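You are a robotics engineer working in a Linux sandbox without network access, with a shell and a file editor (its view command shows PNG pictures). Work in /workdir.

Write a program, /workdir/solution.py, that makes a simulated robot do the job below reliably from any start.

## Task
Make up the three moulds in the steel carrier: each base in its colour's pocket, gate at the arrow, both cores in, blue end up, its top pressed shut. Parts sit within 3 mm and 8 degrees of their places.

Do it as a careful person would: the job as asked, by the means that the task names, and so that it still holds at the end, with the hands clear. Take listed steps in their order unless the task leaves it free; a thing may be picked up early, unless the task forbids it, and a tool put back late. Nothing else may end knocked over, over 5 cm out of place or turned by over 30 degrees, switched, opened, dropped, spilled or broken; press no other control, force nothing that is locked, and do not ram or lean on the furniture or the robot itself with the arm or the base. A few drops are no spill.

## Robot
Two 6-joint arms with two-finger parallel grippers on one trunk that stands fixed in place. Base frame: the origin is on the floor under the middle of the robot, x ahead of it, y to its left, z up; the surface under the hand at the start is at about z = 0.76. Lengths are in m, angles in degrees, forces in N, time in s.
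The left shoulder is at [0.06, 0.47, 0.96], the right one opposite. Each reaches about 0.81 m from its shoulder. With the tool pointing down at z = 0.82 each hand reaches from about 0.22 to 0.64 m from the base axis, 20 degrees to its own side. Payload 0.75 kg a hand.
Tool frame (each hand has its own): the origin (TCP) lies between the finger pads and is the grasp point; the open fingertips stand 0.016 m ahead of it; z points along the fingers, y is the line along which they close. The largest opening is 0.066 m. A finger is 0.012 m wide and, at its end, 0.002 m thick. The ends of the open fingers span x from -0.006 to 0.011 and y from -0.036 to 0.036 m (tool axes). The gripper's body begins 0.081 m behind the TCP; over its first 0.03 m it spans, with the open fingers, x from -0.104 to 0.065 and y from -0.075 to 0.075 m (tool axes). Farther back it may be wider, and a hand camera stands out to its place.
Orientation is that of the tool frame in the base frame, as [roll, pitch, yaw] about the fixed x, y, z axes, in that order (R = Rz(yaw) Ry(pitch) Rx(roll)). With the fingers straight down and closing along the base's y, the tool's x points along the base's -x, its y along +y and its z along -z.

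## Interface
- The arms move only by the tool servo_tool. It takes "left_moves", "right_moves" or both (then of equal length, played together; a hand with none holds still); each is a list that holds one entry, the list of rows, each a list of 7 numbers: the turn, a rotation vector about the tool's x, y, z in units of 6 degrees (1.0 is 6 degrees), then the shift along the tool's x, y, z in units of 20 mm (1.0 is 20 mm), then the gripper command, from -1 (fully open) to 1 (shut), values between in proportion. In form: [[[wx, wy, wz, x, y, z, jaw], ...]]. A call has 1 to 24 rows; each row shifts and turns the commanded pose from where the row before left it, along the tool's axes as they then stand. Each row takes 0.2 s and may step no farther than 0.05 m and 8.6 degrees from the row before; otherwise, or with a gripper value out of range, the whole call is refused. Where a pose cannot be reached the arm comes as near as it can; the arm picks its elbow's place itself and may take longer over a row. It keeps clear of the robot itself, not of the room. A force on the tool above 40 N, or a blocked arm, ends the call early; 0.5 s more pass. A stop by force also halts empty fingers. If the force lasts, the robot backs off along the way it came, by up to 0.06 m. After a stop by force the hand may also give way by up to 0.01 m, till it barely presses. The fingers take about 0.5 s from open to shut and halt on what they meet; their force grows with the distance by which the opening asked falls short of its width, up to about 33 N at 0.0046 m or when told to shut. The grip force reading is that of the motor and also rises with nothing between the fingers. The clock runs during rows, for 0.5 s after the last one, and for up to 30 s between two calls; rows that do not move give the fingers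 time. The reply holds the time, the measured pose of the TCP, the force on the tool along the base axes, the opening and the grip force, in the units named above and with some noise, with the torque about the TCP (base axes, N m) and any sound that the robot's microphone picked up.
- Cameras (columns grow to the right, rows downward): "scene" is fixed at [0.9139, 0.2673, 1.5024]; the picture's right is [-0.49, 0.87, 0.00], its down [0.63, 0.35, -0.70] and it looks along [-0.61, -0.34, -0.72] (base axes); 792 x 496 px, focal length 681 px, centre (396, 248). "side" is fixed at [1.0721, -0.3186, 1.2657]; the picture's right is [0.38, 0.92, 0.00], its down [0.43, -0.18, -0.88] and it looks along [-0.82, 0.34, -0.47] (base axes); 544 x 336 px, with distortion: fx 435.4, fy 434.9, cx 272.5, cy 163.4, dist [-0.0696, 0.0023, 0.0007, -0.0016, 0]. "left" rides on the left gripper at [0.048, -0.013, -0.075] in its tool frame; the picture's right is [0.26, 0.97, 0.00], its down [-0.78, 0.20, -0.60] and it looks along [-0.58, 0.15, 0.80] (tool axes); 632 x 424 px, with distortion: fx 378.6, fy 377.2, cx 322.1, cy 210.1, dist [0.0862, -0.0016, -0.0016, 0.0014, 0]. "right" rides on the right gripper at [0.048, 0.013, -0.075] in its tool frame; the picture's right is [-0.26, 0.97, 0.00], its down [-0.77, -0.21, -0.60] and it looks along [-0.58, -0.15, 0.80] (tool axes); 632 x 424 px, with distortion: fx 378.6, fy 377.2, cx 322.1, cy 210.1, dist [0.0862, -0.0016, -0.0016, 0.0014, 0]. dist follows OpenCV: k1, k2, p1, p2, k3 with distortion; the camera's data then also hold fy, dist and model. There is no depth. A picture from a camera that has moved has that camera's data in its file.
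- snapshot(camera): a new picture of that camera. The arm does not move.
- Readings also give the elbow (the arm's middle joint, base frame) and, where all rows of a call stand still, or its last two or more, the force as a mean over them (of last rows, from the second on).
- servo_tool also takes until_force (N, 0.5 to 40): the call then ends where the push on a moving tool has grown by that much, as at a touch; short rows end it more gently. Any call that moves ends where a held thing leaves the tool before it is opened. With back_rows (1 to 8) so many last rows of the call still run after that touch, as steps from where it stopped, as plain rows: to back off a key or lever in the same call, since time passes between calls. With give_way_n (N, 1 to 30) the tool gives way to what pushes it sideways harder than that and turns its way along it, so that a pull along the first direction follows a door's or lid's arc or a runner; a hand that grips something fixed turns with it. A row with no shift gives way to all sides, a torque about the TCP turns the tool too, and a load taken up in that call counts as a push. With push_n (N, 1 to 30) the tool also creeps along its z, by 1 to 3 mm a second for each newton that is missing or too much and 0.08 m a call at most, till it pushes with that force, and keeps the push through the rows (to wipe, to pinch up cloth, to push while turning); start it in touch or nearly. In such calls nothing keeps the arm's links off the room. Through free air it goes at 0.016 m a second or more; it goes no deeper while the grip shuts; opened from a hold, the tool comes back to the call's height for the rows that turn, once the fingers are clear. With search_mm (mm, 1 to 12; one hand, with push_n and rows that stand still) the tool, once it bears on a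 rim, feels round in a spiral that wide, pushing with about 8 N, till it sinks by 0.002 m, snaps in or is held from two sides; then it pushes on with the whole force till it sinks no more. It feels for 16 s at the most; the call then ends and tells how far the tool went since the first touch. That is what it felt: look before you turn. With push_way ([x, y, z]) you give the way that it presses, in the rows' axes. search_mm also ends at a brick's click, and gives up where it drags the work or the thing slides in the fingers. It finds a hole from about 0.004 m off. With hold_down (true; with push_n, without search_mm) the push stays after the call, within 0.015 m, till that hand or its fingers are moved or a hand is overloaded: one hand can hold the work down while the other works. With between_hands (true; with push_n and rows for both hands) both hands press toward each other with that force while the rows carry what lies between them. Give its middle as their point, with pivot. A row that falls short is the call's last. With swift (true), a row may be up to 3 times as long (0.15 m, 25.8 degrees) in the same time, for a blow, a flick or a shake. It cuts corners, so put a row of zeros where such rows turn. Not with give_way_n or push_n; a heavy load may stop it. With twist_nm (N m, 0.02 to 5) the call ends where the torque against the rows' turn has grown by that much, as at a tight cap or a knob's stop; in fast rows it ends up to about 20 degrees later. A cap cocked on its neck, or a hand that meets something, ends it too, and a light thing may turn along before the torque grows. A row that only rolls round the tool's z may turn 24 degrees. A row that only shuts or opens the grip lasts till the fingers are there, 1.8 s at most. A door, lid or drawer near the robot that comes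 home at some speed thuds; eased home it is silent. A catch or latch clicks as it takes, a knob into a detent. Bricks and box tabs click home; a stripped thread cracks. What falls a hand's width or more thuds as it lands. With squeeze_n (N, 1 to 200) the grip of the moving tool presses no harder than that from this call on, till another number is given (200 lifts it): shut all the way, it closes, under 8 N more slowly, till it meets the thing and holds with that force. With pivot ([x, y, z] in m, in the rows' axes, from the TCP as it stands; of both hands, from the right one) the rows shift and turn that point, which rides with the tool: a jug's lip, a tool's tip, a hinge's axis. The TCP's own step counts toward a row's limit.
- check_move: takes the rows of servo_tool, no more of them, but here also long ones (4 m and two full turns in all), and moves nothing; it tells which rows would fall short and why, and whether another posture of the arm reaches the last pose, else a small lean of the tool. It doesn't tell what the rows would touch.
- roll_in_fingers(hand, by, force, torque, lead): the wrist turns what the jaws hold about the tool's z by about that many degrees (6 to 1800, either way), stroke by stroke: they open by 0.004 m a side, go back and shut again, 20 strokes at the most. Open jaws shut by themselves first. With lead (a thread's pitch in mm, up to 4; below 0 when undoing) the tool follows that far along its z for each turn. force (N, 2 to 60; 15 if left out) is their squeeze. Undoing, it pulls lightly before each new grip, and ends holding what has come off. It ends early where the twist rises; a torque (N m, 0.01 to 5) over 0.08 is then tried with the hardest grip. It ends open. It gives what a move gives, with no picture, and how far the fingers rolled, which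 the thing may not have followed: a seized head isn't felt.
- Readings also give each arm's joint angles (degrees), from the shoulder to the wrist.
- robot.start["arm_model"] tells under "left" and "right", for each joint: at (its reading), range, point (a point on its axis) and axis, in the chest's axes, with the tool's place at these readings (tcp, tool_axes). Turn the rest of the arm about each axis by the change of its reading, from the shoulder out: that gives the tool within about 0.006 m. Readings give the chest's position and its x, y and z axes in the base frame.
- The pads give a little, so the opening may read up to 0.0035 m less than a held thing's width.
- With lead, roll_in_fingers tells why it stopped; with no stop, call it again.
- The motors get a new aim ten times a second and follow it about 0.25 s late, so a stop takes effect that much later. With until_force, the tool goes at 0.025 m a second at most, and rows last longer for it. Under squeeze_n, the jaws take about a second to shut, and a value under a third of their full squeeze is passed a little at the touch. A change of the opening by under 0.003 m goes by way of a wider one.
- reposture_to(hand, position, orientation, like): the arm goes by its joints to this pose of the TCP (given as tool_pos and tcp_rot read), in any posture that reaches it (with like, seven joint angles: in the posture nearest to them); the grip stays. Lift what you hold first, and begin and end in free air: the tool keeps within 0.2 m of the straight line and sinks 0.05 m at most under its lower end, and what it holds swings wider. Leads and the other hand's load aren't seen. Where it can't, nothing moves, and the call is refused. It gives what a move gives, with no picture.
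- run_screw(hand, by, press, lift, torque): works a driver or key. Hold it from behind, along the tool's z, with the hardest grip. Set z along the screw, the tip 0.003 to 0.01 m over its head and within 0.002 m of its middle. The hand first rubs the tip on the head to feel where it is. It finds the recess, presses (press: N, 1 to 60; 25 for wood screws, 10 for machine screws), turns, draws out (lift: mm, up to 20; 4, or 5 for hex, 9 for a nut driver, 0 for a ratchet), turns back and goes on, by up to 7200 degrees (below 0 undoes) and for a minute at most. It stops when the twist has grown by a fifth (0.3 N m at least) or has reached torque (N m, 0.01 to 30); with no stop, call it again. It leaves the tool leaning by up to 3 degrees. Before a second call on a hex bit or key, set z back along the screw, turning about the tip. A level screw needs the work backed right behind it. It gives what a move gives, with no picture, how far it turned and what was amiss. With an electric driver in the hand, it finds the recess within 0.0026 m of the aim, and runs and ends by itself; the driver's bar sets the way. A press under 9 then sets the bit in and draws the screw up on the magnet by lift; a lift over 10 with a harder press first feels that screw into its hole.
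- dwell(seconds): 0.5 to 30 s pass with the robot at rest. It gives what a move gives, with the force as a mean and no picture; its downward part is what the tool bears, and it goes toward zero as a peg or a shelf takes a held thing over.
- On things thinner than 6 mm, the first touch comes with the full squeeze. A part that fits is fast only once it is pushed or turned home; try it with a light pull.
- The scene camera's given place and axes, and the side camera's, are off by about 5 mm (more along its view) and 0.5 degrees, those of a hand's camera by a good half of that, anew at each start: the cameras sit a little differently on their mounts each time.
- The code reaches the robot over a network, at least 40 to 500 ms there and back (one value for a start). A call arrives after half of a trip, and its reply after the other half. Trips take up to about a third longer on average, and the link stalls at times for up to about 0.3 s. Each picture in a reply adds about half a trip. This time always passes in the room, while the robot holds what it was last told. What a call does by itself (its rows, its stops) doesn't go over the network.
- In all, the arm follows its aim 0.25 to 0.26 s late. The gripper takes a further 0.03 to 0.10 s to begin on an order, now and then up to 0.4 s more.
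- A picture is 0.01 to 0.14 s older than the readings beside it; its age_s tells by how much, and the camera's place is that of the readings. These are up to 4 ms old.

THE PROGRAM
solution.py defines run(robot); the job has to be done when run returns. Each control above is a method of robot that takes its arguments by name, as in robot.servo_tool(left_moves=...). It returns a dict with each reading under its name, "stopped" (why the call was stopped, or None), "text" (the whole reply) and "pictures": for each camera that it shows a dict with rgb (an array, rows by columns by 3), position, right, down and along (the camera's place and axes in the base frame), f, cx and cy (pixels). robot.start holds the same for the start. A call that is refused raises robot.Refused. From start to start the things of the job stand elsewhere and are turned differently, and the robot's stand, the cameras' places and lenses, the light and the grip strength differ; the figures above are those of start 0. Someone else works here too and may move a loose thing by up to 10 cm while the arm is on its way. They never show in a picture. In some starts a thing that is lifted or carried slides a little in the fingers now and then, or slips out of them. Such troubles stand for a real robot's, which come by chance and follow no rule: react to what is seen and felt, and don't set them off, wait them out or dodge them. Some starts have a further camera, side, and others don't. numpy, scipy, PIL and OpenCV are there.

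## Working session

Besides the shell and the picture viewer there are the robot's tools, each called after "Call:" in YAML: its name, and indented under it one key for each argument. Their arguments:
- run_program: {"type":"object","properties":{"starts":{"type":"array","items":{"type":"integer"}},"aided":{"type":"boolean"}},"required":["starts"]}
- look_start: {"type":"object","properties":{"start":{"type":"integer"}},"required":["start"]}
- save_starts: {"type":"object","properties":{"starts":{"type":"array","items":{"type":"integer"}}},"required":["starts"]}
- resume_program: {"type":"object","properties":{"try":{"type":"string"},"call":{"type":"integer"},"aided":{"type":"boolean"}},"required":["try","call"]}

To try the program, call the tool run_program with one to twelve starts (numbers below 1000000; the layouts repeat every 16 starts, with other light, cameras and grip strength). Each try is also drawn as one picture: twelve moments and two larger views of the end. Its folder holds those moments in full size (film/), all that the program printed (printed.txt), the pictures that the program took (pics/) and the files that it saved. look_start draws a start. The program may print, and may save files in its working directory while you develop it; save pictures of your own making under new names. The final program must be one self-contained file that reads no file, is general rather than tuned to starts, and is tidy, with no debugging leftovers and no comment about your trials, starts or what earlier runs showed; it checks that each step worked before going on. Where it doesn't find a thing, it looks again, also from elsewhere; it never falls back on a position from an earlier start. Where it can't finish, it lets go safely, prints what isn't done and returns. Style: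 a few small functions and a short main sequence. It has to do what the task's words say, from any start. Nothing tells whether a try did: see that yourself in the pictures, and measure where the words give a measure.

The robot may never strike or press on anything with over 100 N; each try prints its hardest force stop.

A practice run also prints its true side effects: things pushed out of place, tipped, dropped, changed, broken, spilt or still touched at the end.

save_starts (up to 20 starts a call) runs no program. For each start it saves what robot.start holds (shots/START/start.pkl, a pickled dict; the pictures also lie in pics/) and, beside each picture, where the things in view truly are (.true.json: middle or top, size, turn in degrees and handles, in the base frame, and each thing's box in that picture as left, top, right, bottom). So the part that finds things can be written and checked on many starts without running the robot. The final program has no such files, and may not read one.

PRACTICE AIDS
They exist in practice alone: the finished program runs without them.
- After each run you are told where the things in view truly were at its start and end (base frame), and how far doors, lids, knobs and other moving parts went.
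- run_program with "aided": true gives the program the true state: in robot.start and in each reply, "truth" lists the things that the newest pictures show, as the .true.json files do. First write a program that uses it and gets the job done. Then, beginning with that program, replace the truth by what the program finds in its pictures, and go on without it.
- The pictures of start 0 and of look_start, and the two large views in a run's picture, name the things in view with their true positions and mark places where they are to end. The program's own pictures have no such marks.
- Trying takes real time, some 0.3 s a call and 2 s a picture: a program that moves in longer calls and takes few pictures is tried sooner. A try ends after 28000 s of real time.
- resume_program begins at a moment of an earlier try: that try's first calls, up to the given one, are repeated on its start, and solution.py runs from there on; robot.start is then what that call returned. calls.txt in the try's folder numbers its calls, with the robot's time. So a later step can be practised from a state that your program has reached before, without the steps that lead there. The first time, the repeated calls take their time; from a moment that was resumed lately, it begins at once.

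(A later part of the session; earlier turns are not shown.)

```bash
cd /workdir; cat src/5* src/6*
```

```text
# ---------------------------------------------------------------- what is known of the table

# The left hand's views of the table (x, y, height, heading, lean); the right hand's mirror them.
WIDE_VIEWS = [(0.31, 0.28, 0.22, -20, 12), (0.33, 0.09, 0.23, 0, 15), (0.45, 0.11, 0.21, -10, 5),
              (0.42, 0.23, 0.21, -80, 10), (0.36, 0.14, 0.21, -170, 10)]
# Views of single things for calibration: height, heading, lean.
CLOSE_VIEWS = [(0.12, -120, 0), (0.11, -50, 0), (0.13, -5, -20), (0.14, 70, -10), (0.12, 20, 15)]
CELL, GRID_START, GRID_SHAPE = 2 * MM, np.array([0.05, -0.6]), (375, 600)
GRID = np.moveaxis(np.indices(GRID_SHAPE), 0, -1) * CELL + GRID_START
SURE = 4                                                # the most evidence for bare table that a cell keeps
# How far a thing may be from where it is expected: a known one, a seated one, a new one, a dropped one.
# The carrier and what sits in it are held so tightly that a glimpse of one corner cannot shift them.
KNOWN = dict.fromkeys(SIZE, spread(0.4, 3, 3, 1.5)) | {"carrier": spread(0.07, 0.12, 0.22, 0.15)}
SNUG = dict.fromkeys(SIZE, spread(0.07, 0.2, 0.15, 0.1)) | {"top": spread(0.2, 0.3, 0.2, 0.35)}
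FLAT, ASKEW = spread(0.5, 20, 10, 1.5), spread(12, 20, 10, 5)
FLOORS = TABLE + np.array([0, 10, 20, 32, 48]) * MM       # what a dropped thing may come to rest on


def sighting(arm, shot, thing):
    """What one picture tells about an arm's errors: joints, thing, its pose from the camera, weight."""
    axes = np.kron(np.eye(2), thing.T[:3, :3])
    doubt = inv(axes.T @ thing.weight @ axes + np.eye(6)) + np.diag(spread(0.4, 0.15, 0.3, 0.4) ** 2)
    return arm, arm.q, (thing.kind, thing.colour), shot.view @ thing.T, np.linalg.cholesky(inv(doubt)).T


def calibrate(arms, sightings):
    """Finds the arms' errors with which all sighted things lie still and flat on the table."""
    owners, q, names, seen, weights = zip(*sightings)
    q, seen, weights, count = np.array(q), np.array(seen), np.array(weights), len(arms) * len(ERROR_SIZES)
    which = np.unique([" ".join(name) for name in names], return_inverse=True)[1]

    def poses(scaled):
        cameras = [arm.camera(q, errors * ERROR_SIZES) for arm, errors in zip(arms, scaled.reshape(len(arms), -1))]
        return np.array([cameras[arms.index(arm)][k] for k, arm in enumerate(owners)]) @ seen

    def misses(guess):
        x, y, yaw = guess[count:].reshape(-1, 3)[which].T
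        steps = log(inv(poses(guess[:count])) @ shift(x, y, TABLE) @ turn("z", yaw))
        return np.r_[(weights @ steps[..., None]).ravel(), guess[:count]]

    scaled = np.concatenate([arm.errors / ERROR_SIZES for arm in arms])
    now = poses(scaled)
    places = np.c_[now[:, :2, 3], now[:, :2, 0]]
    places = [np.median(places[which == k], 0) for k in range(which.max() + 1)]
    guess = np.r_[scaled, np.ravel([(x, y, np.arctan2(sin, cos)) for x, y, cos, sin in places])]
    for loss in "soft_l1", "cauchy":
        guess = least_squares(misses, guess, loss=loss, f_scale=2.5, x_scale="jac", max_nfev=25).x
    for arm, errors in zip(arms, guess[:count].reshape(len(arms), -1)):
        arm.errors = errors * ERROR_SIZES


def survey(arms):
    """Shows both hands the table, finds their fingers and errors, and returns the pictures."""
    sightings, pictures = [], []

    def view(arm, T):
        arm.go(T, 30 * MM)
        pictures.append((arm, arm.picture()))
        shot = arm.shot(pictures[-1][1], arm.opening)
        fingers = fit_fingers(shot, arm.opening)
        if fingers[1] > arm.mount_score:
            arm.mount, arm.mount_score = inv(shot.view @ fingers[0]), fingers[1]
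        things = discover(shot, [], POCKETS, spread(4, 20, 20, 20), stances=[True])
        sightings.extend(sighting(arm, shot, thing) for thing in things)
        return {(thing.kind, thing.colour): thing.middle for thing in things}

    for arm in arms:
        arm.swing(arm.rest)
    for arm in arms:
        places = {}
        for x, y, height, heading, lean in WIDE_VIEWS:
            places |= view(arm, arm.viewpoint(x, y * arm.sign, height, heading * arm.sign, lean))
        for index, (height, heading, lean) in enumerate(CLOSE_VIEWS):
            views = [arm.viewpoint(x, y, height, heading * arm.sign, lean) for x, y, _ in places.values()]
            views = sorted((T for T in views if arm.room(T) > 0 and not intrusion(T)),
                           key=lambda T: norm(T[:3, 3] - arm.shoulder))
            if views:
                view(arm, views[-1 if index < 4 else len(views) // 2])
        arm.park()
    if sightings:
        calibrate(arms, sightings)
    return pictures


def cells(points):
    """The row and column in the table's grid below each point."""
    index = np.clip(np.rint((points[..., :2] - GRID_START) / CELL), 0, np.array(GRID_SHAPE) - 1).astype(int)
    return index[..., 0], index[..., 1]


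def grid_outline(points):
    return cv2.convexHull(np.int32(cells(points)[::-1]).T.copy())


def disc(radius):
    return cv2.getStructuringElement(cv2.MORPH_ELLIPSE, (2 * round(radius / CELL) + 1,) * 2)


class Bench:
    """The things on the table as last seen, and where the table is bare."""

    def __init__(self, arms):
        self.arms, self.things = arms, []
        self.plain = np.zeros(GRID_SHAPE, np.float32)   # the evidence for and against bare table
        self.table = np.zeros(GRID_SHAPE, np.uint8)     # where things have stood, and all between
        self.hints = []                                 # paint and place of what may be a lost thing
        self.visited, self.failed = [], []              # places searched, tool poses that did not work
        self.stances, self.faces = {}, {}               # how each mould is pressed, and how high its base is felt

    @property
    def bare(self):
        return self.plain > 0

    def find(self, kind, colour=None, holder=None):
        return [thing for thing in self.things
                if thing.kind == kind and colour in (None, thing.colour) and holder in (None, thing.holder)]

    def others(self, *things):
        return [thing for thing in self.things if thing not in things]

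    def group(self, thing):
        """A thing with all that is seated in it."""
        return [thing] + [part for rider in self.things if rider.holder is thing for part in self.group(rider)]

    def put(self, thing, T):
        move = T @ inv(thing.T)
        for part in self.group(thing):
            part.T = move @ part.T

    def forget(self, thing):
        self.things = self.others(*self.group(thing))
        self.hints.append((thing.colour, *thing.middle[:2]))

    def missing(self):
        """The paints of the things that are not on the map."""
        paints = [colour for colour in POCKETS if not (self.find("carrier") and self.find("base", colour) and self.find("top", colour))]
        return paints + ["blue"] * (sum(len(self.find(kind)) - COUNT[kind] for kind in CORES) < 0)

    def look(self, arm, in_seat=False):
        shot = arm.shot(arm.picture(), arm.opening)
        if arm.held:
            self.follow_held(arm, shot, in_seat)
        self.update(shot, arm.held)
        return shot

    def follow_held(self, arm, shot, in_seat):
        """Measures how the held thing sits in the fingers. In its seat too little of it shows to tell much."""
        thing, pads, scene = arm.held, shot.tool @ PAD, self.others(arm.held)
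        thing.T = shot.tool @ arm.in_hand
        doubt = np.array([DEG] * 3 + [MM] * 3) * (0.3 if in_seat else 1.5)
        seen = fit(shot, [thing], scene, doubt, pads, (12, 6, 3, 3))
        if seen.score < 0.7 and not in_seat:
            doubt = np.array([2 * DEG, 8 * DEG, 2 * DEG, 4 * MM, 1.5 * MM, 4 * MM])
            slides = [shift(z=-drop * MM) @ pads @ turn("y", pitch * DEG) @ inv(pads)
                      for pitch, drop in product((-15, 0, 15), (0, 5, 10))]
            slid = [fit(shot, [replace(thing, T=slide @ thing.T)], scene, doubt, pads, (24, 12, 6, 3, 3)) for slide in slides]
            least = 0.6 * outlines(shot, [thing], scene)[3]
            slid = [option for option in slid if option.score > seen.score + 0.15 and outlines(shot, [option], scene)[3] > least]
            seen = max(slid, key=lambda option: option.score, default=seen)
        thing.T, thing.score, arm.in_hand = seen.T, seen.score, inv(shot.tool) @ seen.T

    def update(self, shot, held=None):
        """Corrects the map by a picture: follows the known things, drops those gone, adds new ones."""
        seen = [None]
        for thing in [thing for kind in SIZE for thing in self.find(kind) if thing is not held]:
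            if self.follow(shot, thing, may_be_gone=thing.holder in seen):
                seen.append(thing)
        for kind, colour, holder in self.free_seats():
            lost = colour in self.missing() if kind in CORES else not self.find(kind, colour)
            if lost and (new := self.seated(shot, kind, colour, holder)):
                self.add(new)
        for new in discover(shot, self.things, self.missing(), FLAT):
            self.add(new)
        self.note_hints(shot)
        self.mark_bare(shot)

    def add(self, new):
        """Puts a thing on the map. If there is only one like it, it has left its old place."""
        same = self.find(new.kind, new.colour) if new.kind not in CORES else []
        if not any(arm.held in same for arm in self.arms):
            new.holder = next((holder for holder in self.holders_for(new) if sits_in(new, holder)), None)
            self.things = self.others(*same) + [new]

    def follow(self, shot, thing, may_be_gone):
        """Moves a thing to where the picture shows it, or forgets it if it is plainly gone; tells if it shows."""
        move, single = settled(thing) @ inv(thing.T), len(self.group(thing)) == 1
        group, scene = [replace(part, T=move @ part.T) for part in self.group(thing)], self.others(*self.group(thing))
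        points, _, _, visible = outlines(shot, group, scene)
        if len(points) < 25 or not near(shot, points.mean(0)) or (visible < 0.3 and single and thing.kind != "carrier"):
            return False
        if thing.holder:
            seen = fit(shot, group, scene, SNUG[thing.kind], reaches=(6, 3))
        else:
            seen = fit(shot, group, scene, KNOWN[thing.kind])
        thing.score = seen.score
        if seen.score > 0.55:
            self.put(thing, seen.T)
        elif single and may_be_gone and seen.score < 0.3 and visible > (0.4 if thing.holder or thing.kind == "carrier" else 0.6):
            self.forget(thing)
        return seen.score > 0.55

    def free_seats(self):
        """The seats that are ready for a thing, as its kind and colour and the holder."""
        seats = [("base", colour, carrier) for carrier in self.find("carrier") for colour in POCKETS
                 if not self.find("base", colour, carrier)]
        for base in (base for base in self.find("base") if base.holder and not self.find("top", holder=base)):
            seats += [(kind, "blue", base) for kind in CORES if not self.find(kind, holder=base)] or [("top", base.colour, base)]
        return seats

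    def holders_for(self, thing):
        return [holder for kind, colour, holder in self.free_seats() if (kind, colour) == (thing.kind, thing.colour)]

    def seated(self, shot, kind, colour, holder):
        """The thing in this seat, if the picture shows it there."""
        thing = Thing(kind, colour, seat_of(kind, holder, colour))
        seen = fit(shot, [thing], self.things, 4 * SNUG[kind], reaches=(5, 3, 3))
        shown = outlines(shot, [seen], self.things)[3] > 0.3 and near(shot, seen.middle) and marks(shot, seen) >= 0.5
        return seen if shown and seen.score > 0.7 and sits_in(seen, holder) else None

    def note_hints(self, shot):
        """Notes the patches of paint that no known thing explains."""
        taken = silhouettes(shot, self.things, 6) | shot.blind
        for paint in *POCKETS, "blue":
            for blob in blobs(shot, paint, taken):
                x, y, _, area = footprint(shot, blob, TABLE + 20 * MM)
                if (60 < area < 1200 if paint == "blue" else 600 < area < 8000) and norm(shot.eye - [x, y, TABLE]) < 0.5:
                    self.hints.append((paint, x, y))

    def identify(self, shot, thing):
        """Decides anew from a close picture what a loose thing is and how it lies; None if it is gone."""
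        matches = thing in self.things and thing.score > 0.55
        for new in discover(shot, self.others(thing), [thing.colour], FLAT, [True] if matches and thing.upright else [True, False]):
            if new.kind != "carrier" and norm(new.middle - thing.middle) < 15 * MM:
                new.T = min(twins(new.kind, new.T), key=lambda T: apart(T, thing.T)[1])
                self.things = self.others(thing)
                self.add(new)
                return new
        if not matches and thing in self.things:
            self.forget(thing)
        return thing if matches else None

    def mark_bare(self, shot):
        """Counts where a picture shows a wide stretch of plain table, and less where not, as shadows come and go."""
        light = cv2.GaussianBlur(shot.layers[LIGHT], (0, 0), 1.2)
        contrast = cv2.morphologyEx(light, cv2.MORPH_GRADIENT, np.ones((5, 5))) / (light + 0.1)
        plain = (contrast < 0.12) & (light > 0.35) & (np.hypot(*shot.layers[DARK + 1:LIGHT]) < 0.12 * light)
        points = np.c_[GRID.reshape(-1, 2), np.full(self.plain.size, TABLE)]
        close = np.flatnonzero(norm(points - shot.eye, axis=1) < min(0.38, 1.6 * (shot.eye[2] - TABLE)))
        pixels = shot.project(points[close])
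        covered = shot.blind | shot.cover([thing.corners() for thing in self.things], 8)
        shown = ~shot.within(covered, pixels) & (apply(shot.view, points[close])[:, 2] > 0.02)
        wide, close = np.ones(GRID_SHAPE, np.uint8), close[shown]
        wide.flat[close] = shot.within(plain, pixels[shown])
        wide = cv2.morphologyEx(wide, cv2.MORPH_OPEN, disc(14 * MM))
        self.plain.flat[close] = np.clip(self.plain.flat[close] + np.where(wide.flat[close], 1, -0.5), -1.5, SURE)
        for thing in self.things:
            if thing.kind in ("base", "top") and thing.corners()[:, 2].min() < TABLE + 2 * MM:
                cv2.fillConvexPoly(self.plain, grid_outline(thing.corners()), SURE)
        if self.things:
            cv2.fillConvexPoly(self.table, grid_outline(np.concatenate([thing.corners() for thing in self.things])), 1)

    def heights(self, without, margin):
        """A map of how high the things stand above the table, each widened by the margin."""
        heights = np.zeros(GRID_SHAPE, np.float32)
        for thing in sorted(self.others(without), key=lambda thing: thing.corners()[:, 2].max()):
            cv2.fillConvexPoly(heights, grid_outline(thing.corners()), float(thing.corners()[:, 2].max() - TABLE))
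        return cv2.dilate(heights, disc(margin))

    def travel_height(self):
        """The height at which the fingers, or what they hold, clear all that stands on the table."""
        held = [arm.held for arm in self.arms]
        return max([TABLE + 32 * MM] + [thing.corners()[:, 2].max() for thing in self.others(*held)]) + 25 * MM
# ---------------------------------------------------------------- planning

GRIP_HEIGHT = {"base": 15 * MM, "top": 10 * MM, "broad": 25.5 * MM, "narrow": 25.5 * MM}
PLAY = 10 * MM                                          # how much wider than a thing the fingers open


@dataclass
class Move:
    """One pick and place. Its goal is the seat, in the holder's frame, or with no holder a bare spot."""
    cost: float
    thing: Thing
    arm: Arm
    grip: np.ndarray
    width: float
    goal: np.ndarray
    holder: Thing


@cache
def grips(kind):
    """The ways to grip a thing: tool poses in its frame, widths between the fingers and costs.

    The last column tells where the camera looks along a core, and so cannot see how it leans.
    """
    across = {0: shift(z=GRIP_HEIGHT[kind]) @ turn("z", 90 * DEG), 1: shift(z=GRIP_HEIGHT[kind]),
              2: shift(z=SIZE[kind][2] / 2 * MM) @ turn("x", 90 * DEG)}
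    axes = [axis for axis in across if SIZE[kind][axis] * MM + PLAY < WIDE_OPEN]
    found = [(across[axis] @ DOWN @ turn("z", flip * DEG) @ turn("y", pitch * DEG) @ shift(z=-shallow * MM) @ inv(PAD),
              SIZE[kind][axis] * MM, 0.1 * shallow + 0.05 * axis, kind in CORES and pitch > 5)
             for axis, pitch, flip, shallow in product(axes, range(-180, 180, 5), (0, 180), (0, 2.5))]
    return [np.array(column) for column in zip(*found)]


@cache
def finger_points(opening):
    """Points on the outside of both fingers, in the tool frame."""
    levels = [(16.5 - up, np.interp(up, (0, 56), (-2, -22)), np.interp(up, (0, 56), (8, 19)), 1.7 + 0.44 * up)
              for up in (0, 5, 11, 18, 28, 40, 56)]
    return np.array([[x, side * (opening / 2 / MM + y), z] for z, x0, x1, thick in levels
                     for x in np.linspace(x0, x1, 3) for y in (0, thick) for side in (-1, 1)]) * MM


def grip_costs(bench, kind, T, maps):
    """What each arm's each grip costs on a thing at the pose T; infinite where it cannot be done."""
    poses, widths, extra, blind = grips(kind)
    tools, costs = T @ poses, np.full((len(bench.arms), len(poses)), np.inf)
    tilt = np.arccos(np.clip(-tools[:, 2, 2], -1, 1))
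    usable = (tilt < 52 * DEG) & (abs(tools[:, 2, 1]) < 0.5)
    for width in np.unique(widths[usable]):
        which = np.flatnonzero(usable & (widths == width))
        fingers = apply(tools[which], finger_points(width + PLAY))
        body = apply(tools[which], BODY)
        hit, tight, risky = [[(points[..., 2] < TABLE + heights[cells(points)] + gap).any(1) for points, gap in
                              ((fingers, 0.5 * MM), (body, 8 * MM))] for heights in maps]
        cost = extra[which] + 0.2 * blind[which] + 0.5 * (tilt[which] / (30 * DEG)) ** 2
        cost += 0.4 * np.any(tight, 0) + 0.3 * risky[0] + 1.0 * risky[1] + 100 * intrusion(tools[which]) ** 2
        for failed in bench.failed:
            cost += 0.6 * ((norm(tools[which, :3, 3] - failed[:3, 3], axis=1) < 15 * MM) & (tools[which, :3, 0] @ failed[:3, 0] > 0.9))
        for index, arm in enumerate(bench.arms):
            room = np.minimum(arm.room(tools[which]), arm.room(shift(z=0.06) @ tools[which]))
            costs[index, which] = np.where(np.any(hit, 0) | (room < 0), np.inf, cost + 0.4 * np.exp(-room / (6 * DEG)))
    return costs.ravel()


def bare_spots(bench, thing, heights):
    """Places with room to put a thing down, the best for handing it from arm to arm first."""
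    def room(mask):
        return cv2.distanceTransform(np.uint8(mask), cv2.DIST_L2, 5) * CELL

    regions = cv2.connectedComponents(np.uint8(room(bench.bare | (bench.heights(None, 20 * MM) > 0)) > 10 * MM))[1]
    table = (regions == regions[cells(thing.middle)]) & (room(bench.table) > thing.size[1] / 2)
    spare = table * room(bench.bare & (heights == 0)) - max(norm(thing.size[:2]) / 2, 22 * MM)
    stretch = np.max([norm(GRID - arm.shoulder[:2], axis=2) for arm in bench.arms], 0)
    worth = np.where(spare > 0, 2 * np.minimum(spare, 12 * MM) - np.maximum(stretch, 0.56), -np.inf)
    spots = []
    while len(spots) < 12 and worth.max() > -0.8:
        best = np.unravel_index(worth.argmax(), GRID_SHAPE)
        spots.append((*GRID[best], 0.3 * np.exp(-spare[best] / (6 * MM))))
        worth[norm(GRID - GRID[best], axis=2) < (12 + 4 * len(spots)) * MM] = -np.inf
    return spots


def plan(bench, thing, holders):
    """The first move of the cheapest way to seat a thing in one of the holders, or None. A fallen one is stood up first."""
    heights = bench.heights(thing, 2 * MM)
    maps = heights, bench.heights(thing, 6 * MM), np.where(bench.bare, 0, 25 * MM)
    places = [(T, holder, 0.0) for holder in holders for T in twins(thing.kind, seat_of(thing.kind, holder, thing.colour))]
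    seats, start = len(places), grip_costs(bench, thing.kind, levelled(thing), maps)
    unseen = np.tile(4.0 * grips(thing.kind)[3], len(bench.arms))
    costs = [1.5 * grip_costs(bench, thing.kind, T, maps) + unseen for T, _, _ in places]
    if np.min(start + costs) > 1.5 or not thing.upright:
        faces = FACES[:1] if thing.upright else FACES[:5]
        places += [(resting(thing.kind, x, y, yaw * DEG, face), None, crowded) for (x, y, crowded), yaw, face
                   in product(bare_spots(bench, thing, heights), range(0, 360, 30), faces)]
        costs += [crowded + grip_costs(bench, thing.kind, T, maps) for T, _, crowded in places[seats:]]
    costs = np.array(costs)
    remaining = np.r_[np.zeros(seats), np.full(len(places) - seats, np.inf)]
    for _ in range(3):
        remaining[seats:] = 1 + (costs[seats:] + (costs + remaining[:, None]).min(0)).min(1)
    totals = 1 + start + costs + remaining[:, None]
    totals[:0 if thing.upright else seats] = np.inf
    place, choice = np.unravel_index(totals.argmin(), totals.shape)
    arm, grip = divmod(choice, len(grips(thing.kind)[0]))
    (poses, widths, _, _), (goal, holder, _) = grips(thing.kind), places[place]
    if np.isfinite(totals.min()):
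        return Move(totals.min(), thing, bench.arms[arm], poses[grip], widths[grip], inv(holder.T) @ goal if holder else goal, holder)
```

```bash
cd /workdir; cat dev/x1.py; cat dev/wrapper.py; cat dev/hook.py; ls dev
```

```text
import sys;sys.path.insert(0,'/workdir/dev')
import hook,dbg,numpy as np
def go(robot,run,colour,lifts):
    S=dbg.load(); st=hook.install(S,robot); B=hook.restore(S,robot,run)
    MM,DEG=S.MM,S.DEG
    def tr(name):
        T=st['truth']; T=T['things'] if isinstance(T,dict) else T
        return [(t['name'][-4:],t['centre'][2],t['tilt'],t['yaw']) for t in T if name in t['name']]
    B.arms[1].aim_known=B.arms[0].aim_known=False
    for lift in lifts:
        top=B.find('top',colour)[0]; base=top.holder
        if lift is not None:
            move=S.plan(B,top,[base])
            if not S.pick(B,move): continue
            arm=move.arm; top=arm.held; top.holder=None
            c=S.Carry(B,move)
            arm.go(S.shift(z=lift*MM)@arm.tool,4*MM,free=False); arm.picture(); S.P('UP',lift,tr(colour))
            arm.lower(c.target(-3*MM)); arm.picture(); S.P('DOWN',tr(colour))
            top.holder=base; c.release(); B.look(arm)
        S.press(B,top)
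        S.P('RESULT',lift,tr(colour))
import sys;sys.path.insert(0,'/workdir/dev')
import hook
def run(robot): hook.run(robot)
"""development wrapper: logs what the program does"""
import sys;sys.path.insert(0,'/workdir/dev')
import dbg,pickle,numpy as np,time,cv2,os,traceback
np.set_printoptions(precision=1,suppress=True,linewidth=220,sign=' ')
def install(S,robot):
    f=open('log.txt','w',buffering=1); os.makedirs('o',exist_ok=True); st=dict(n=0,clock=0,truth=None,calls=0)
    def P(*a): print('%4d'%st['clock'],*a,file=f)
    def d(t): 
        return '%s/%s %s y%.0f t%.0f s%.2f%s'%(t.kind,t.colour[:2],(t.middle-[0,0,S.TABLE])*1000,np.degrees(np.arctan2(t.T[1,0],t.T[0,0])),np.degrees(np.arccos(np.clip(t.T[2,2],-1,1))),t.score,' in '+t.holder.colour if t.holder else ' sunk'*bool(t.seen_from>S.TABLE))
    def rel(A,B): return S.log(S.inv(A)@B)*([57.3]*3+[1000]*3)
    def wrap(o,name,after=None,before=None):
        g=getattr(o,name)
        def h(*a,**k):
            b=before(*a,**k) if before else None
            r=g(*a,**k)
            if after: after(r,b,*a,**k)
            return r
        setattr(o,name,h)
    def take(r,b,a,reply):
        st['clock']=reply['clock']
        if reply.get('stopped'): P('   STOP',reply['stopped'])
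        for l in reply.get('text','').split('\n'):
            if any(w in l.lower() for w in('sound','click','thud','short','slid','slip')): P('   TEXT',l[:200])
    wrap(S.Arm,'take',take)
    def go(r,b,a,T,*x,**k):
        t=a.tool; P('    go',a.side[0],'z%.1f'%((T[2,3]-S.TABLE)*1000),'err',(t-T)[:3,3]*1000,'%.1f'%np.degrees(S.apart(t,T)[1]),'F',np.array(a.reply[a.side+'_wrist_force']),'w%.1f'%(a.opening*1000),'' if k.get('free',x[1] if len(x)>1 else True) else 'contact')
    wrap(S.Arm,'go',go)
    wrap(S.Arm,'push',lambda r,b,a,T,f:P('    push',f,'tip',((a.tool@S.TIP)[:3,3]-[0,0,.76])*1000,'moved',rel(b,a.tool),'F',np.array(a.force),'M',np.array(a.reply[a.side+'_wrist_torque'])*10,'dq',np.degrees(a.aim-a.q)),lambda a,T,f:a.tool)
    wrap(S.Arm,'open_to',lambda r,b,a,w:P('    jaw %.1f -> %.1f F%.0f'%(w*1000,a.opening*1000,a.reply[a.side+'_finger_force'])))
    ids={}
    def snapmap(B): return [{**t.__dict__,'weight':None,'id':ids.setdefault(t,len(ids)),'holder':ids.setdefault(t.holder,len(ids)) if t.holder else None} for t in B.things]
    def upd0(B,shot,held=None):
        c=st.get('carry'); a=[a for a in B.arms if np.allclose(a.tool,shot.tool,atol=1e-4)]
        pickle.dump(dict(pic={k:v for k,v in shot.picture.items() if k!='rgb'},camera=S.inv(shot.view),tool=shot.tool,opening=a[0].opening if a else .066,side=a[0].side if a else None,
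            things=snapmap(B),held=ids.get(held),holder=ids.get(c.holder) if c and held else None,truth=st['truth'],clock=st['clock']),open('o/look%03d.pkl'%(st['n']+1),'wb'))
        return {t:t.T.copy() for t in B.things}
    def upd(r,old,B,shot,held=None):
        st['n']+=1; cv2.imwrite('o/%03d.jpg'%st['n'],dbg.overlay(S,shot,B.things,1.25)[...,::-1])
        P('  look',st['n'],' '.join('%s%s %.2f%s'%(t.kind[:2],t.colour[:2],t.score,(t.T-old[t])[:3,3]*1000) for t in B.things if t in old and not np.allclose(t.T,old[t]) and (t.kind=='carrier' or np.linalg.norm(shot.tool[:2,3]-t.middle[:2])<0.05)))
        for t in B.things:
            if t not in old: P('    NEW',d(t))
        for t in old:
            if t not in B.things: P('    LOST',d(t))
        st['B']=B
    wrap(S.Bench,'update',upd,upd0)
    wrap(S.Bench,'follow_held',lambda r,b,B,a,shot,i:(P('    held %.2f'%a.held.score,(a.in_hand-b)[:3,3]*1000,rel(b,a.in_hand)[:3])),lambda B,a,shot,i:a.in_hand.copy())
    wrap(S.Carry,'__init__',lambda r,b,c,*a:st.update(carry=c))
    wrap(S.Bench,'look',lambda r,b,B,a,in_seat=False:P('    miss',st['carry'].miss*([57.3]*3+[1000]*3),tr(st['carry'].thing,st['carry'].holder)) if in_seat else None)
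    wrap(S.Carry,'look',lambda r,b,c:P('    miss',c.miss*([57.3]*3+[1000]*3),tr(c.thing,c.holder)))
    wrap(S,'look_at',None,lambda B,x,y,h:P('SEARCH',B.missing(),'%.3f %.3f %.2f'%(x,y,h)))
    def snap(r,b,*a,**k):
        if r.get('truth'): st['truth']=r['truth']
    wrap(robot,'snapshot',snap)
    def tr(t,h):
        T=st['truth']
        if not T: return ''
        T=T['things'] if isinstance(T,dict) else T
        def f(t):
            c=[u for u in T if (t.kind in u['name'].split()) and (t.kind in S.CORES+('carrier',) or t.colour in u['name'])]
            return min(c,key=lambda u:np.linalg.norm(np.array(u['centre'])-t.middle)) if c else None
        a=f(t); b=f(h) if h else None
        if a is None: return ''
        o='TRUE tilt %s yaw %s z %.0f'%(a['tilt'],a['yaw'],(a['centre'][2]-.76)*1000)
        if b: o+=' rel %s est %s z %.1f'%((np.array(a['centre'])-b['centre'])[:2]*1000,(t.middle-h.middle)[:2]*1000,(t.middle[2]-.76)*1000)
        return o
    wrap(S.Bench,'identify',lambda r,b,B,shot,t:P('    identify',d(r) if r else None,'same' if r is t else ''))
    wrap(S,'least_squares',lambda r,b,*a,**k:st.update(res=r.fun))
    def cal(r,b,arms,si):
        n=len(si); r=st['res'][:6*n].reshape(n,6); P('calib',[sum(s[0] is a for s in si) for a in arms],'med',np.median(abs(r),0),'out',int((abs(r).max(1)>5).sum()))
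        for a in arms: P('  ',a.side,'%.2f'%a.mount_score,a.errors*np.r_[[57.3]*12,[1000]*6])
    wrap(S,'calibrate',cal)
    wrap(S,'survey',lambda r,b,arms:pickle.dump(dict(start=robot.start,pics=[(a.side,p) for a,p in r]),open('survey.pkl','wb')))
    def nm(m,b,B):
        try: pickle.dump(dict(things=[{**t.__dict__,'holder':B.things.index(t.holder) if t.holder else None} for t in B.things],bare=B.bare,plain=B.plain,table=B.table,arms=[(a.errors,a.mount) for a in B.arms]),open('o/state%03d.pkl'%st['n'],'wb'))
        except Exception as e: P('nostate',e)
        if m is None: P('NO MOVE'); return
        G=m.holder.T@m.goal if m.holder else m.goal; t=m.thing.T@m.grip; g=G@m.grip
        P('MOVE',m.arm.side,d(m.thing),'->',m.holder.colour if m.holder else 'spot',G[:2,3]*1000,'cost %.2f'%m.cost,'tilt %.0f %.0f'%tuple(np.degrees(np.arccos(np.clip([-t[2,2],-g[2,2]],-1,1)))),'w%.0f'%(m.width*1000),'q',np.degrees(m.arm.joints(g)).round(),'cpu %.1f'%(time.process_time()-b))
    wrap(S,'next_move',nm,lambda B:time.process_time())
    wrap(S,'pick',lambda r,b,B,m:P('  picked' if r else '  NOT PICKED'))
    wrap(S,'press',lambda r,b,B,t:P('  PRESS',t.kind,t.colour,t.home,'gap %.2f'%((st.get('tip',0)-.02*(t.kind=='top')-B.faces.get(t.colour,0))*1000),'' if t in B.things else 'gone','%.2f'%t.score,rel(S.seat_of(t.kind,t.holder,t.colour),t.T),tr(t,t.holder)))
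    wrap(S.Arm,'push',lambda r,b,a,T,f:st.update(tip=(a.tool@S.TIP)[2,3]))
    wrap(S.Carry,'set_down',None,lambda c:P('  NOTE set_down instead') if c.holder else None)
    def pl(r,t,B,m):
        P('  PLACED' if t.holder is m.holder and t in B.things else '  NOT PLACED',d(t),rel(S.seat_of(t.kind,m.holder,t.colour),t.T) if m.holder else rel(m.goal,t.T),tr(t,m.holder))
    wrap(S,'place',pl,lambda B,m:m.arm.held)
    S.P=P; S.d=d; S.rel=rel; S.wrap=wrap; S.st=st
    return st
def run(robot,setup=None):
    S=dbg.load(); st=install(S,robot)
    if setup: setup(S)
    try: S.run(robot)
    except Exception: S.P(traceback.format_exc()); print(traceback.format_exc()[-600:])
    for t in st['B'].things: S.P('END',S.d(t))
    print('seated',sum(t.holder is not None for t in st['B'].things),'cpu %.0f'%time.process_time())

def restore(S,robot,run,state=None):
    """arms and bench as they were in an earlier try"""
    import glob
    run=glob.glob('/workdir/runs/'+run+'*')[0]; now=robot.start
    f=sorted(glob.glob(run+'/o/state*.pkl'))[-1] if state is None else run+'/o/state%03d.pkl'%state
    D=pickle.load(open(f,'rb'))
    class R: start=pickle.load(open(run+'/survey.pkl','rb'))['start']
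    arms=[S.Arm(R,h) for h in('left','right')]
    for a,(e,m) in zip(arms,D['arms']):
        a.robot=robot; a.errors,a.mount=e,m
        if now is not None and a.side+'_tool_pos' in now: a.take(now); a.aim=a.q+a.lead(a.q,0)
    B=S.Bench(arms); B.things=[S.Thing(**{('home' if k=='shut' else k):v for k,v in t.items()}) for t in D['things']]; B.plain=D.get('plain',np.float32(np.where(D['bare'],3,-1)))
    if 'table' in D: B.table=D['table']
    for t in B.things: t.holder=None if t.holder is None else B.things[t.holder]
    return B
__pycache__
acc.py
ae.py
ae2.py
ba.py
band.py
bare0.py
bare1.py
build.py
dbg.py
ed.py
f1.py
fing.py
fr.py
fr2.py
hook.py
hue.py
ins.py
kin0.py
kin1.py
lay.py
m1.py
m2.py
mk.py
mk2.py
pm.py
rect.py
rs.py
sheet.py
show.py
sum.py
t1.py
t2.py
t3.py
t4.py
t5.py
t6.py
vis0.py
wb.py
wb2.py
wrapper.py
x1.py
```

```bash
cd /workdir; grep -h PRESS runs/021_start*/log.txt | grep top | cut -c1-220; echo; tail -5 runs/021_start107/calls.txt; ls runs/021_start107/o/state*; grep -n "MOVE\|PRESS\|PLACED" runs/021_start107/log.txt | tail -40 | cut -c1-200
```

```text
 869   PRESS top brown True gap 0.01  0.97 [-0.  -0.  -0.2  0.1  0.   0.3] TRUE tilt 0 yaw -93.0 z 42 rel [ 0.  0.] est [ 0.  -0.1] z 43.0
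 897   PRESS top purple False gap 1.22  0.99 [-0.1  0.   0.1 -0.   0.3  0.8] TRUE tilt 0 yaw -92.0 z 43 rel [ 0.  0.] est [ 0.3  0. ] z 43.5
 931   PRESS top pink True gap 0.31  1.00 [-0.   0.   0.2  0.2 -0.1  0.4] TRUE tilt 0 yaw -92.0 z 42 rel [ 0.  0.] est [-0.1 -0.2] z 42.3
 947   PRESS top purple True gap 0.14  1.00 [-0.   0.   0.  -0.   0.1  0.3] TRUE tilt 0 yaw -92.0 z 42 rel [ 0.  0.] est [ 0.1  0. ] z 42.4
1229   PRESS top purple True gap 0.10  1.00 [ 0.  -0.   0.1  0.   0.1  0.2] TRUE tilt 0 yaw -98.0 z 42 rel [ 0.  0.] est [ 0.1 -0. ] z 42.5
1269   PRESS top pink True gap 0.33  0.99 [ 0.   0.   0.1 -0.   0.  -0.2] TRUE tilt 0 yaw -97.0 z 42 rel [ 0.  0.] est [-0.  0.] z 42.2
1287   PRESS top brown True gap 0.59  0.99 [-0.   0.  -0.1 -0.   0.1 -0. ] TRUE tilt 0 yaw -98.0 z 42 rel [ 0.  0.] est [ 0.1  0. ] z 41.8
1210   PRESS top brown True gap 0.14  0.98 [ 0.   0.  -0.2  0.2 -0.1  0.1] TRUE tilt 0 yaw -85.0 z 42 rel [ 0.  0.] est [-0.1 -0.2] z 42.5
1244   PRESS top purple False gap 1.77  0.96 [ 0.1  0.   0.9  0.3 -0.   0.9] TRUE tilt 0 yaw -83.0 z 43 rel [ 1.  0.] est [ 0.  -0.3] z 43.4
1309   PRESS top pink True gap 0.15  1.00 [ 0.   0.   0.   0.  -0.2  0.1] TRUE tilt 0 yaw -84.0 z 42 rel [ 0.  0.] est [-0.2 -0.1] z 42.2
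1343   PRESS top purple False gap 1.32  1.00 [ 0.   0.   0.4  0.2 -0.1  0.7] TRUE tilt 0 yaw -82.0 z 43 rel [ 0.  0.] est [-0.  -0.2] z 43.8
1433   PRESS top purple False gap 1.59  0.97 [ 0.   0.   0.3  0.1  0.4  0.9] TRUE tilt 0 yaw -82.0 z 43 rel [ 0.  0.] est [ 0.4 -0. ] z 43.5
1521   PRESS top purple False gap 1.40  0.96 [ 0.   0.   0.3  0.1  0.4  1. ] TRUE tilt 0 yaw -82.0 z 43 rel [ 0.  0.] est [ 0.4 -0.1] z 43.2
1601   PRESS top purple True gap 0.16  1.00 [-0.  -0.   0.   0.2  0.   0.5] TRUE tilt 0 yaw -83.0 z 42 rel [ 0.  0.] est [ 0.  -0.2] z 42.9
1031   PRESS top brown True gap -0.13  0.98 [ 0.   0.  -0.1 -0.2  0.   0.7] TRUE tilt 0 yaw -93.0 z 42 rel [ 0.  0.] est [ 0.   0.2] z 43.5
1050   PRESS top purple True gap 0.10  1.00 [ 0.  -0.  -0.  -0.1  0.2  0.7] TRUE tilt 0 yaw -93.0 z 42 rel [ 0.  0.] est [ 0.2  0.1] z 43.4
1068   PRESS top pink True gap 0.25  0.99 [ 0.  -0.  -0.  -0.1 -0.1  0.9] TRUE tilt 0 yaw -93.0 z 42 rel [ 0.  0.] est [-0.1  0.1] z 43.6
1045   PRESS top brown True gap 0.04  0.99 [ 0.   0.1 -0.2 -0.1 -0.2 -0.1] TRUE tilt 0 yaw -89.0 z 42 rel [ 0.  0.] est [-0.2  0.1] z 42.1
1063   PRESS top purple False gap 1.30  0.99 [-0.  -0.   0.2 -0.  -0.   0.4] TRUE tilt 0 yaw -89.0 z 43 rel [ 0.  0.] est [-0.  0.] z 42.9
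1106   PRESS top pink True gap -0.22  0.99 [ 0.   0.  -0.  -0.  -0.2  0.2] TRUE tilt 0 yaw -89.0 z 42 rel [ 0.  0.] est [-0.2  0. ] z 41.9
1124   PRESS top purple False gap 1.22  0.99 [-0.1 -0.  -0.  -0.   0.3  0.5] TRUE tilt 0 yaw -89.0 z 43 rel [ 0.  0.] est [ 0.3  0.1] z 42.8
1196   PRESS top purple False gap 1.32  0.99 [-0.1 -0.   0.   0.3 -0.   0.7] TRUE tilt 0 yaw -89.0 z 43 rel [ 0.  0.] est [ 0.  -0.3] z 42.7
1266   PRESS top purple True gap 0.18  0.99 [-0.  -0.  -0.1  0.1 -0.2 -0. ] TRUE tilt 0 yaw -89.0 z 42 rel [ 0.  0.] est [-0.2 -0.1] z 41.7
1246   PRESS top brown False gap 1.31  0.97 [-0.   0.  -0.4  0.1  0.2  0.8] TRUE tilt 0 yaw -84.0 z 43 rel [ 0.  0.] est [ 0.2 -0. ] z 43.1
1289   PRESS top purple True gap 0.22  0.97 [-0.  -0.  -0.2 -0.1  0.   0.2] TRUE tilt 0 yaw -83.0 z 42 rel [ 0.  0.] est [ 0.   0.1] z 42.5
1306   PRESS top pink True gap 0.05  0.97 [-0.  -0.  -0.1  0.1  0.1  0.1] TRUE tilt 0 yaw -83.0 z 42 rel [ 0.  0.] est [ 0.1 -0.1] z 42.1
1323   PRESS top brown True gap 0.53  0.97 [-0.   0.  -0.   0.2  0.2  0.1] TRUE tilt 0 yaw -84.0 z 42 rel [ 0.  0.] est [ 0.2 -0.2] z 42.1
1187   PRESS top brown True gap 0.25  0.99 [ 0.1  0.   0.   0.1 -0.   0.1] TRUE tilt 0 yaw -90.0 z 42 rel [ 0.  0.] est [-0.  -0.1] z 42.8
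1205   PRESS top purple True gap 0.33  1.00 [ 0.  -0.   0.   0.2  0.1  0.2] TRUE tilt 0 yaw -90.0 z 42 rel [ 0.  0.] est [ 0.1 -0.1] z 42.6
1229   PRESS top pink True gap 0.35  1.00 [-0.1 -0.   0.  -0.   0.   0.2] TRUE tilt 0 yaw -89.0 z 42 rel [ 0.  0.] est [ 0.  0.] z 42.2
 932   PRESS top brown False gap 1.32  0.97 [-0.   0.  -0.1  0.2  0.1  0.9] TRUE tilt 0 yaw -92.0 z 43 rel [ 0.  0.] est [ 0.1 -0.2] z 43.4
 998   PRESS top purple True gap 0.11  0.99 [ 0.1 -0.  -0.1  0.   0.4  0.8] TRUE tilt 0 yaw -92.0 z 42 rel [ 0.  0.] est [ 0.3 -0. ] z 43.8
1025   PRESS top pink True gap 0.11  0.98 [-0.  -0.   0.2  0.   0.1  0.1] TRUE tilt 0 yaw -92.0 z 42 rel [ 0.  0.] est [ 0. -0.] z 42.4
1040   PRESS top brown False gap 1.52  0.97 [-0.   0.  -0.   0.3  0.3  1.1] TRUE tilt 0 yaw -92.0 z 43 rel [ 0.  0.] est [ 0.3 -0.3] z 43.6
1132   PRESS top brown False gap 1.32  0.97 [-0.   0.   0.   0.3  0.4  1. ] TRUE tilt 0 yaw -92.0 z 43 rel [ 0.  0.] est [ 0.4 -0.3] z 43.6
1203   PRESS top brown False gap 1.32  0.97 [-0.   0.   0.2  0.3  0.5  1. ] TRUE tilt 0 yaw -92.0 z 43 rel [ 0.  0.] est [ 0.5 -0.3] z 43.5
1275   PRESS top brown False gap 1.21  0.97 [-0.   0.  -0.   0.2  0.5  0.9] TRUE tilt 0 yaw -92.0 z 43 rel [ 0.  0.] est [ 0.4 -0.2] z 43.6
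1352   PRESS top brown False gap 1.23  0.97 [-0.   0.   0.   0.2  0.4  1. ] TRUE tilt 0 yaw -92.0 z 43 rel [ 0. -1.] est [ 0.4 -0.3] z 43.7
1428   PRESS top brown False gap 1.22  0.97 [-0.   0.   0.   0.2  0.6  1. ] TRUE tilt 0 yaw -92.0 z 43 rel [ 1.  0.] est [ 0.5 -0.2] z 43.5
1180   PRESS top brown True gap -0.06  0.99 [ 0.1 -0.   0.1  0.1  0.2  0.3] TRUE tilt 0 yaw 84.0 z 42 rel [ 0.  0.] est [-0.2  0.1] z 42.2
1198   PRESS top pink True gap -0.01  1.00 [-0.   0.   0.1 -0.1 -0.3  0.3] TRUE tilt 0 yaw 83.0 z 42 rel [ 0.  0.] est [ 0.3 -0.1] z 42.6
1217   PRESS top purple True gap 0.00  0.99 [-0.  -0.  -0.2 -0.1  0.1  0.1] TRUE tilt 0 yaw 83.0 z 42 rel [ 0.  0.] est [-0.1 -0. ] z 42.6
 958   PRESS top brown True gap 0.37  0.98 [ 0.   0.  -0.1  0.   0.  -0.1] TRUE tilt 0 yaw -90.0 z 42 rel [ 0.  0.] est [ 0. -0.] z 42.4
 975   PRESS top pink False gap 1.36  0.99 [-0.  -0.   0.2 -0.   0.   1. ] TRUE tilt 0 yaw -90.0 z 43 rel [ 0.  0.] est [ 0.  0.] z 43.7
1023   PRESS top purple True gap 0.05  0.99 [ 0.  -0.   0.   0.  -0.1 -0. ] TRUE tilt 0 yaw -91.0 z 42 rel [ 0.  0.] est [-0.1 -0. ] z 42.4
1041   PRESS top pink True gap 0.25  0.99 [ 0.   0.   0.   0.  -0.5  0.6] TRUE tilt 0 yaw -90.0 z 42 rel [ 0.  0.] est [-0.5 -0. ] z 42.8

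987 1474.5 s snapshot
988 1478.2 s servo_tool
989 1481.0 s servo_tool
990 1481.1 s snapshot
991 1484.5 s servo_tool
runs/021_start107/o/state020.pkl
runs/021_start107/o/state030.pkl
runs/021_start107/o/state039.pkl
runs/021_start107/o/state055.pkl
runs/021_start107/o/state062.pkl
runs/021_start107/o/state069.pkl
runs/021_start107/o/state084.pkl
runs/021_start107/o/state091.pkl
runs/021_start107/o/state097.pkl
runs/021_start107/o/state104.pkl
runs/021_start107/o/state110.pkl
runs/021_start107/o/state136.pkl
runs/021_start107/o/state144.pkl
runs/021_start107/o/state154.pkl
runs/021_start107/o/state160.pkl
runs/021_start107/o/state163.pkl
runs/021_start107/o/state171.pkl
runs/021_start107/o/state180.pkl
runs/021_start107/o/state188.pkl
runs/021_start107/o/state196.pkl
runs/021_start107/o/state204.pkl
runs/021_start107/o/state212.pkl
runs/021_start107/o/state220.pkl
306: 324 MOVE right broad/bl [ 425.5 -116.4   20.1] y89 t0 s0.88 sunk -> purple [ 408.3    6.5] cost 1.13 tilt 5 5 w12 q [  55.  -22.   34.   -1.   74. -122.] cpu 6.9
345: 359   PLACED broad/bl [ 407.6    6.3   31.6] y88 t0 s0.86 in purple [ -0.    0.  180.    0.3  -0.2   0. ] TRUE tilt 0 yaw -92.0 z 30 rel [ 6.  0.] est [ 5.7 -0.5] z 31.6
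346: 359 MOVE left narrow/bl [377.9 -81.   18.6] y92 t0 s0.59 -> pink [ 391.3  156.1] cost 2.06 tilt 15 15 w15 q [ -48.  -40.   70.   11.   70. -141.] cpu 6.4
436: 442   PLACED narrow/bl [ 391.9  155.8   30.5] y-92 t0 s0.87 in pink [ 0.  -0.1  0.   0.  -0.2 -0. ] TRUE tilt 0 yaw 90.0 z 30 rel [-16.   0.] est [-15.2   0.5] z 30.5
437: 442 MOVE right broad/bl [ 468.2 -221.6   15.2] y144 t0 s0.77 -> brown [ 410.9   82.3] cost 2.44 tilt 25 25 w18 q [ 52. -20.  33.  20.  55. -42.] cpu 6.7
479: 489   PLACED broad/bl [ 411.1   82.3   31.7] y-91 t0 s0.98 in brown [ 0.  -0.   0.  -0.   0.2  0. ] TRUE tilt 0 yaw -92.0 z 30 rel [ 7.  0.] est [ 6.2 -0.1] z 31.7
480: 489 MOVE right broad/bl [466.3 -93.3  16.6] y-104 t0 s0.94 -> spot [ 268.   48.] cost 2.14 tilt 0 0 w12 q [  67.  -27.   47.    3.   69. -142.] cpu 7.9
512: 524   PLACED broad/bl [ 267.8   47.4   15.9] y-61 t0 s0.79 [ 0.2  0.1 -1.1  0.4 -0.5 -0.1] TRUE tilt 0 yaw -61.0 z 16
513: 524 MOVE left broad/bl [ 267.8   47.4   15.9] y-61 t0 s0.79 -> pink [ 413.1  155.4] cost 1.01 tilt 0 0 w12 q [-42. -44.  75.   0.  58. -40.] cpu 4.7
556: 572   PLACED broad/bl [ 413.1  155.2   30.3] y-92 t0 s0.75 in pink [ 0. -0.  0.  0.  0. -0.] TRUE tilt 0 yaw -92.0 z 30 rel [ 6.  0.] est [ 6.  -0.2] z 30.3
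557: 572 MOVE right narrow/bl [ 416.  -193.4    6.1] y6 t90 s0.80 -> spot [ 280.   72.] cost 6.70 tilt 45 45 w15 q [ 53. -30.  67.  61.  48.  76.] cpu 5.8
588: 618   PLACED narrow/bl [ 280.1   73.6   15.4] y121 t0 s0.78 [ 0.1  0.3  0.5  1.3 -0.9 -0.6] TRUE tilt 0 yaw 121.0 z 16
589: 618 MOVE left narrow/bl [ 280.1   73.6   15.4] y121 t0 s0.78 -> brown [ 390.5   83.3] cost 1.01 tilt 0 0 w12 q [-50. -38.  65.   1.  63. 131.] cpu 0.0
732: 717   PLACED narrow/bl [ 390.5   81.7   30.3] y-92 t0 s0.96 in brown [-0.   0.   0.   0.2  0.2 -0. ] TRUE tilt 0 yaw -91.0 z 30 rel [-14.   0.] est [-14.8   0.3] z 30.3
733: 717 MOVE left top/br [284.1 -15.5   9.9] y-76 t0 s0.98 -> brown [ 405.3   81.4] cost 1.32 tilt 0 0 w46 q [-49. -36.  61.   1.  65. 132.] cpu 0.6
776: 747   PLACED top/br [ 405.1   81.5   43.1] y-92 t0 s0.99 in brown [-0.1 -0.  -0.1 -0.   0.1  0.4] TRUE tilt 0 yaw -92.0 z 43 rel [ 0.  0.] est [ 0.1  0. ] z 43.1
777: 747 MOVE right top/pu [ 285.6 -108.1   10.6] y-106 t0 s1.00 -> purple [ 402.4    7.6] cost 1.42 tilt 5 5 w46 q [  55.  -23.   36.   -2.   73. -121.] cpu 0.4
836: 804   PLACED top/pu [ 402.2    8.4   44.1] y-92 t0 s0.99 in purple [ 0.1  0.  -0.1  0.   0.2  0.5] TRUE tilt 0 yaw -92.0 z 42 rel [ 0.  0.] est [ 0.2 -0.1] z 44.1
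837: 804 MOVE right top/pi [ 288.3 -203.3   10.3] y145 t0 s1.00 -> spot [ 290.   24.] cost 2.36 tilt 0 0 w46 q [  64.  -29.   53.    3.   64. -145.] cpu 0.4
868: 839   PLACED top/pi [ 291.9   23.7   10.3] y-61 t0 s0.98 [ 0.2 -0.1 -0.6  1.2  1.6  0.3] TRUE tilt 0 yaw -61.0 z 10
869: 839 MOVE left top/pi [ 291.9   23.7   10.3] y-61 t0 s0.98 -> pink [ 406.9  156.1] cost 1.01 tilt 0 0 w46 q [-42. -45.  77.   0.  57. -40.] cpu 0.0
890: 868   NOT PLACED top/pi [ 291.8   23.5   40.6] y-61 t0 s0.00 [   0.1   -0.    31.4  136.8 -110.2   -2.7] TRUE tilt 0 yaw -61.0 z 10 rel [-116. -131.] est [-115.1 -132.6] z 40.6
895: 875 MOVE left top/pi [ 291.2   23.6   10.9] y-61 t0 s1.00 -> pink [ 406.9  155. ] cost 1.01 tilt 0 0 w46 q [-42. -45.  76.   1.  58. -41.] cpu 0.0
936: 911   PLACED top/pi [ 407.2  156.3   42.4] y-92 t0 s1.00 in pink [-0.   0.  -0.  -0.  -0.   0.1] TRUE tilt 0 yaw -92.0 z 42 rel [ 0.  0.] est [ 0.  0.] z 42.4
937: 911 NO MOVE
954: 932   PRESS top brown False gap 1.32  0.97 [-0.   0.  -0.1  0.2  0.1  0.9] TRUE tilt 0 yaw -92.0 z 43 rel [ 0.  0.] est [ 0.1 -0.2] z 43.4
989: 998   PRESS top purple True gap 0.11  0.99 [ 0.1 -0.  -0.1  0.   0.4  0.8] TRUE tilt 0 yaw -92.0 z 42 rel [ 0.  0.] est [ 0.3 -0. ] z 43.8
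1004:1025   PRESS top pink True gap 0.11  0.98 [-0.  -0.   0.2  0.   0.1  0.1] TRUE tilt 0 yaw -92.0 z 42 rel [ 0.  0.] est [ 0. -0.] z 42.4
1005:1025 NO MOVE
1019:1040   PRESS top brown False gap 1.52  0.97 [-0.   0.  -0.   0.3  0.3  1.1] TRUE tilt 0 yaw -92.0 z 43 rel [ 0.  0.] est [ 0.3 -0.3] z 43.6
1050:1111 NO MOVE
1065:1132   PRESS top brown False gap 1.32  0.97 [-0.   0.   0.   0.3  0.4  1. ] TRUE tilt 0 yaw -92.0 z 43 rel [ 0.  0.] est [ 0.4 -0.3] z 43.6
1094:1182 NO MOVE
1108:1203   PRESS top brown False gap 1.32  0.97 [-0.   0.   0.2  0.3  0.5  1. ] TRUE tilt 0 yaw -92.0 z 43 rel [ 0.  0.] est [ 0.5 -0.3] z 43.5
1137:1255 NO MOVE
1151:1275   PRESS top brown False gap 1.21  0.97 [-0.   0.  -0.   0.2  0.5  0.9] TRUE tilt 0 yaw -92.0 z 43 rel [ 0.  0.] est [ 0.4 -0.2] z 43.6
1180:1331 NO MOVE
1195:1352   PRESS top brown False gap 1.23  0.97 [-0.   0.   0.   0.2  0.4  1. ] TRUE tilt 0 yaw -92.0 z 43 rel [ 0. -1.] est [ 0.4 -0.3] z 43.7
1224:1407 NO MOVE
1238:1428   PRESS top brown False gap 1.22  0.97 [-0.   0.   0.   0.2  0.6  1. ] TRUE tilt 0 yaw -92.0 z 43 rel [ 1.  0.] est [ 0.5 -0.2] z 43.5
```

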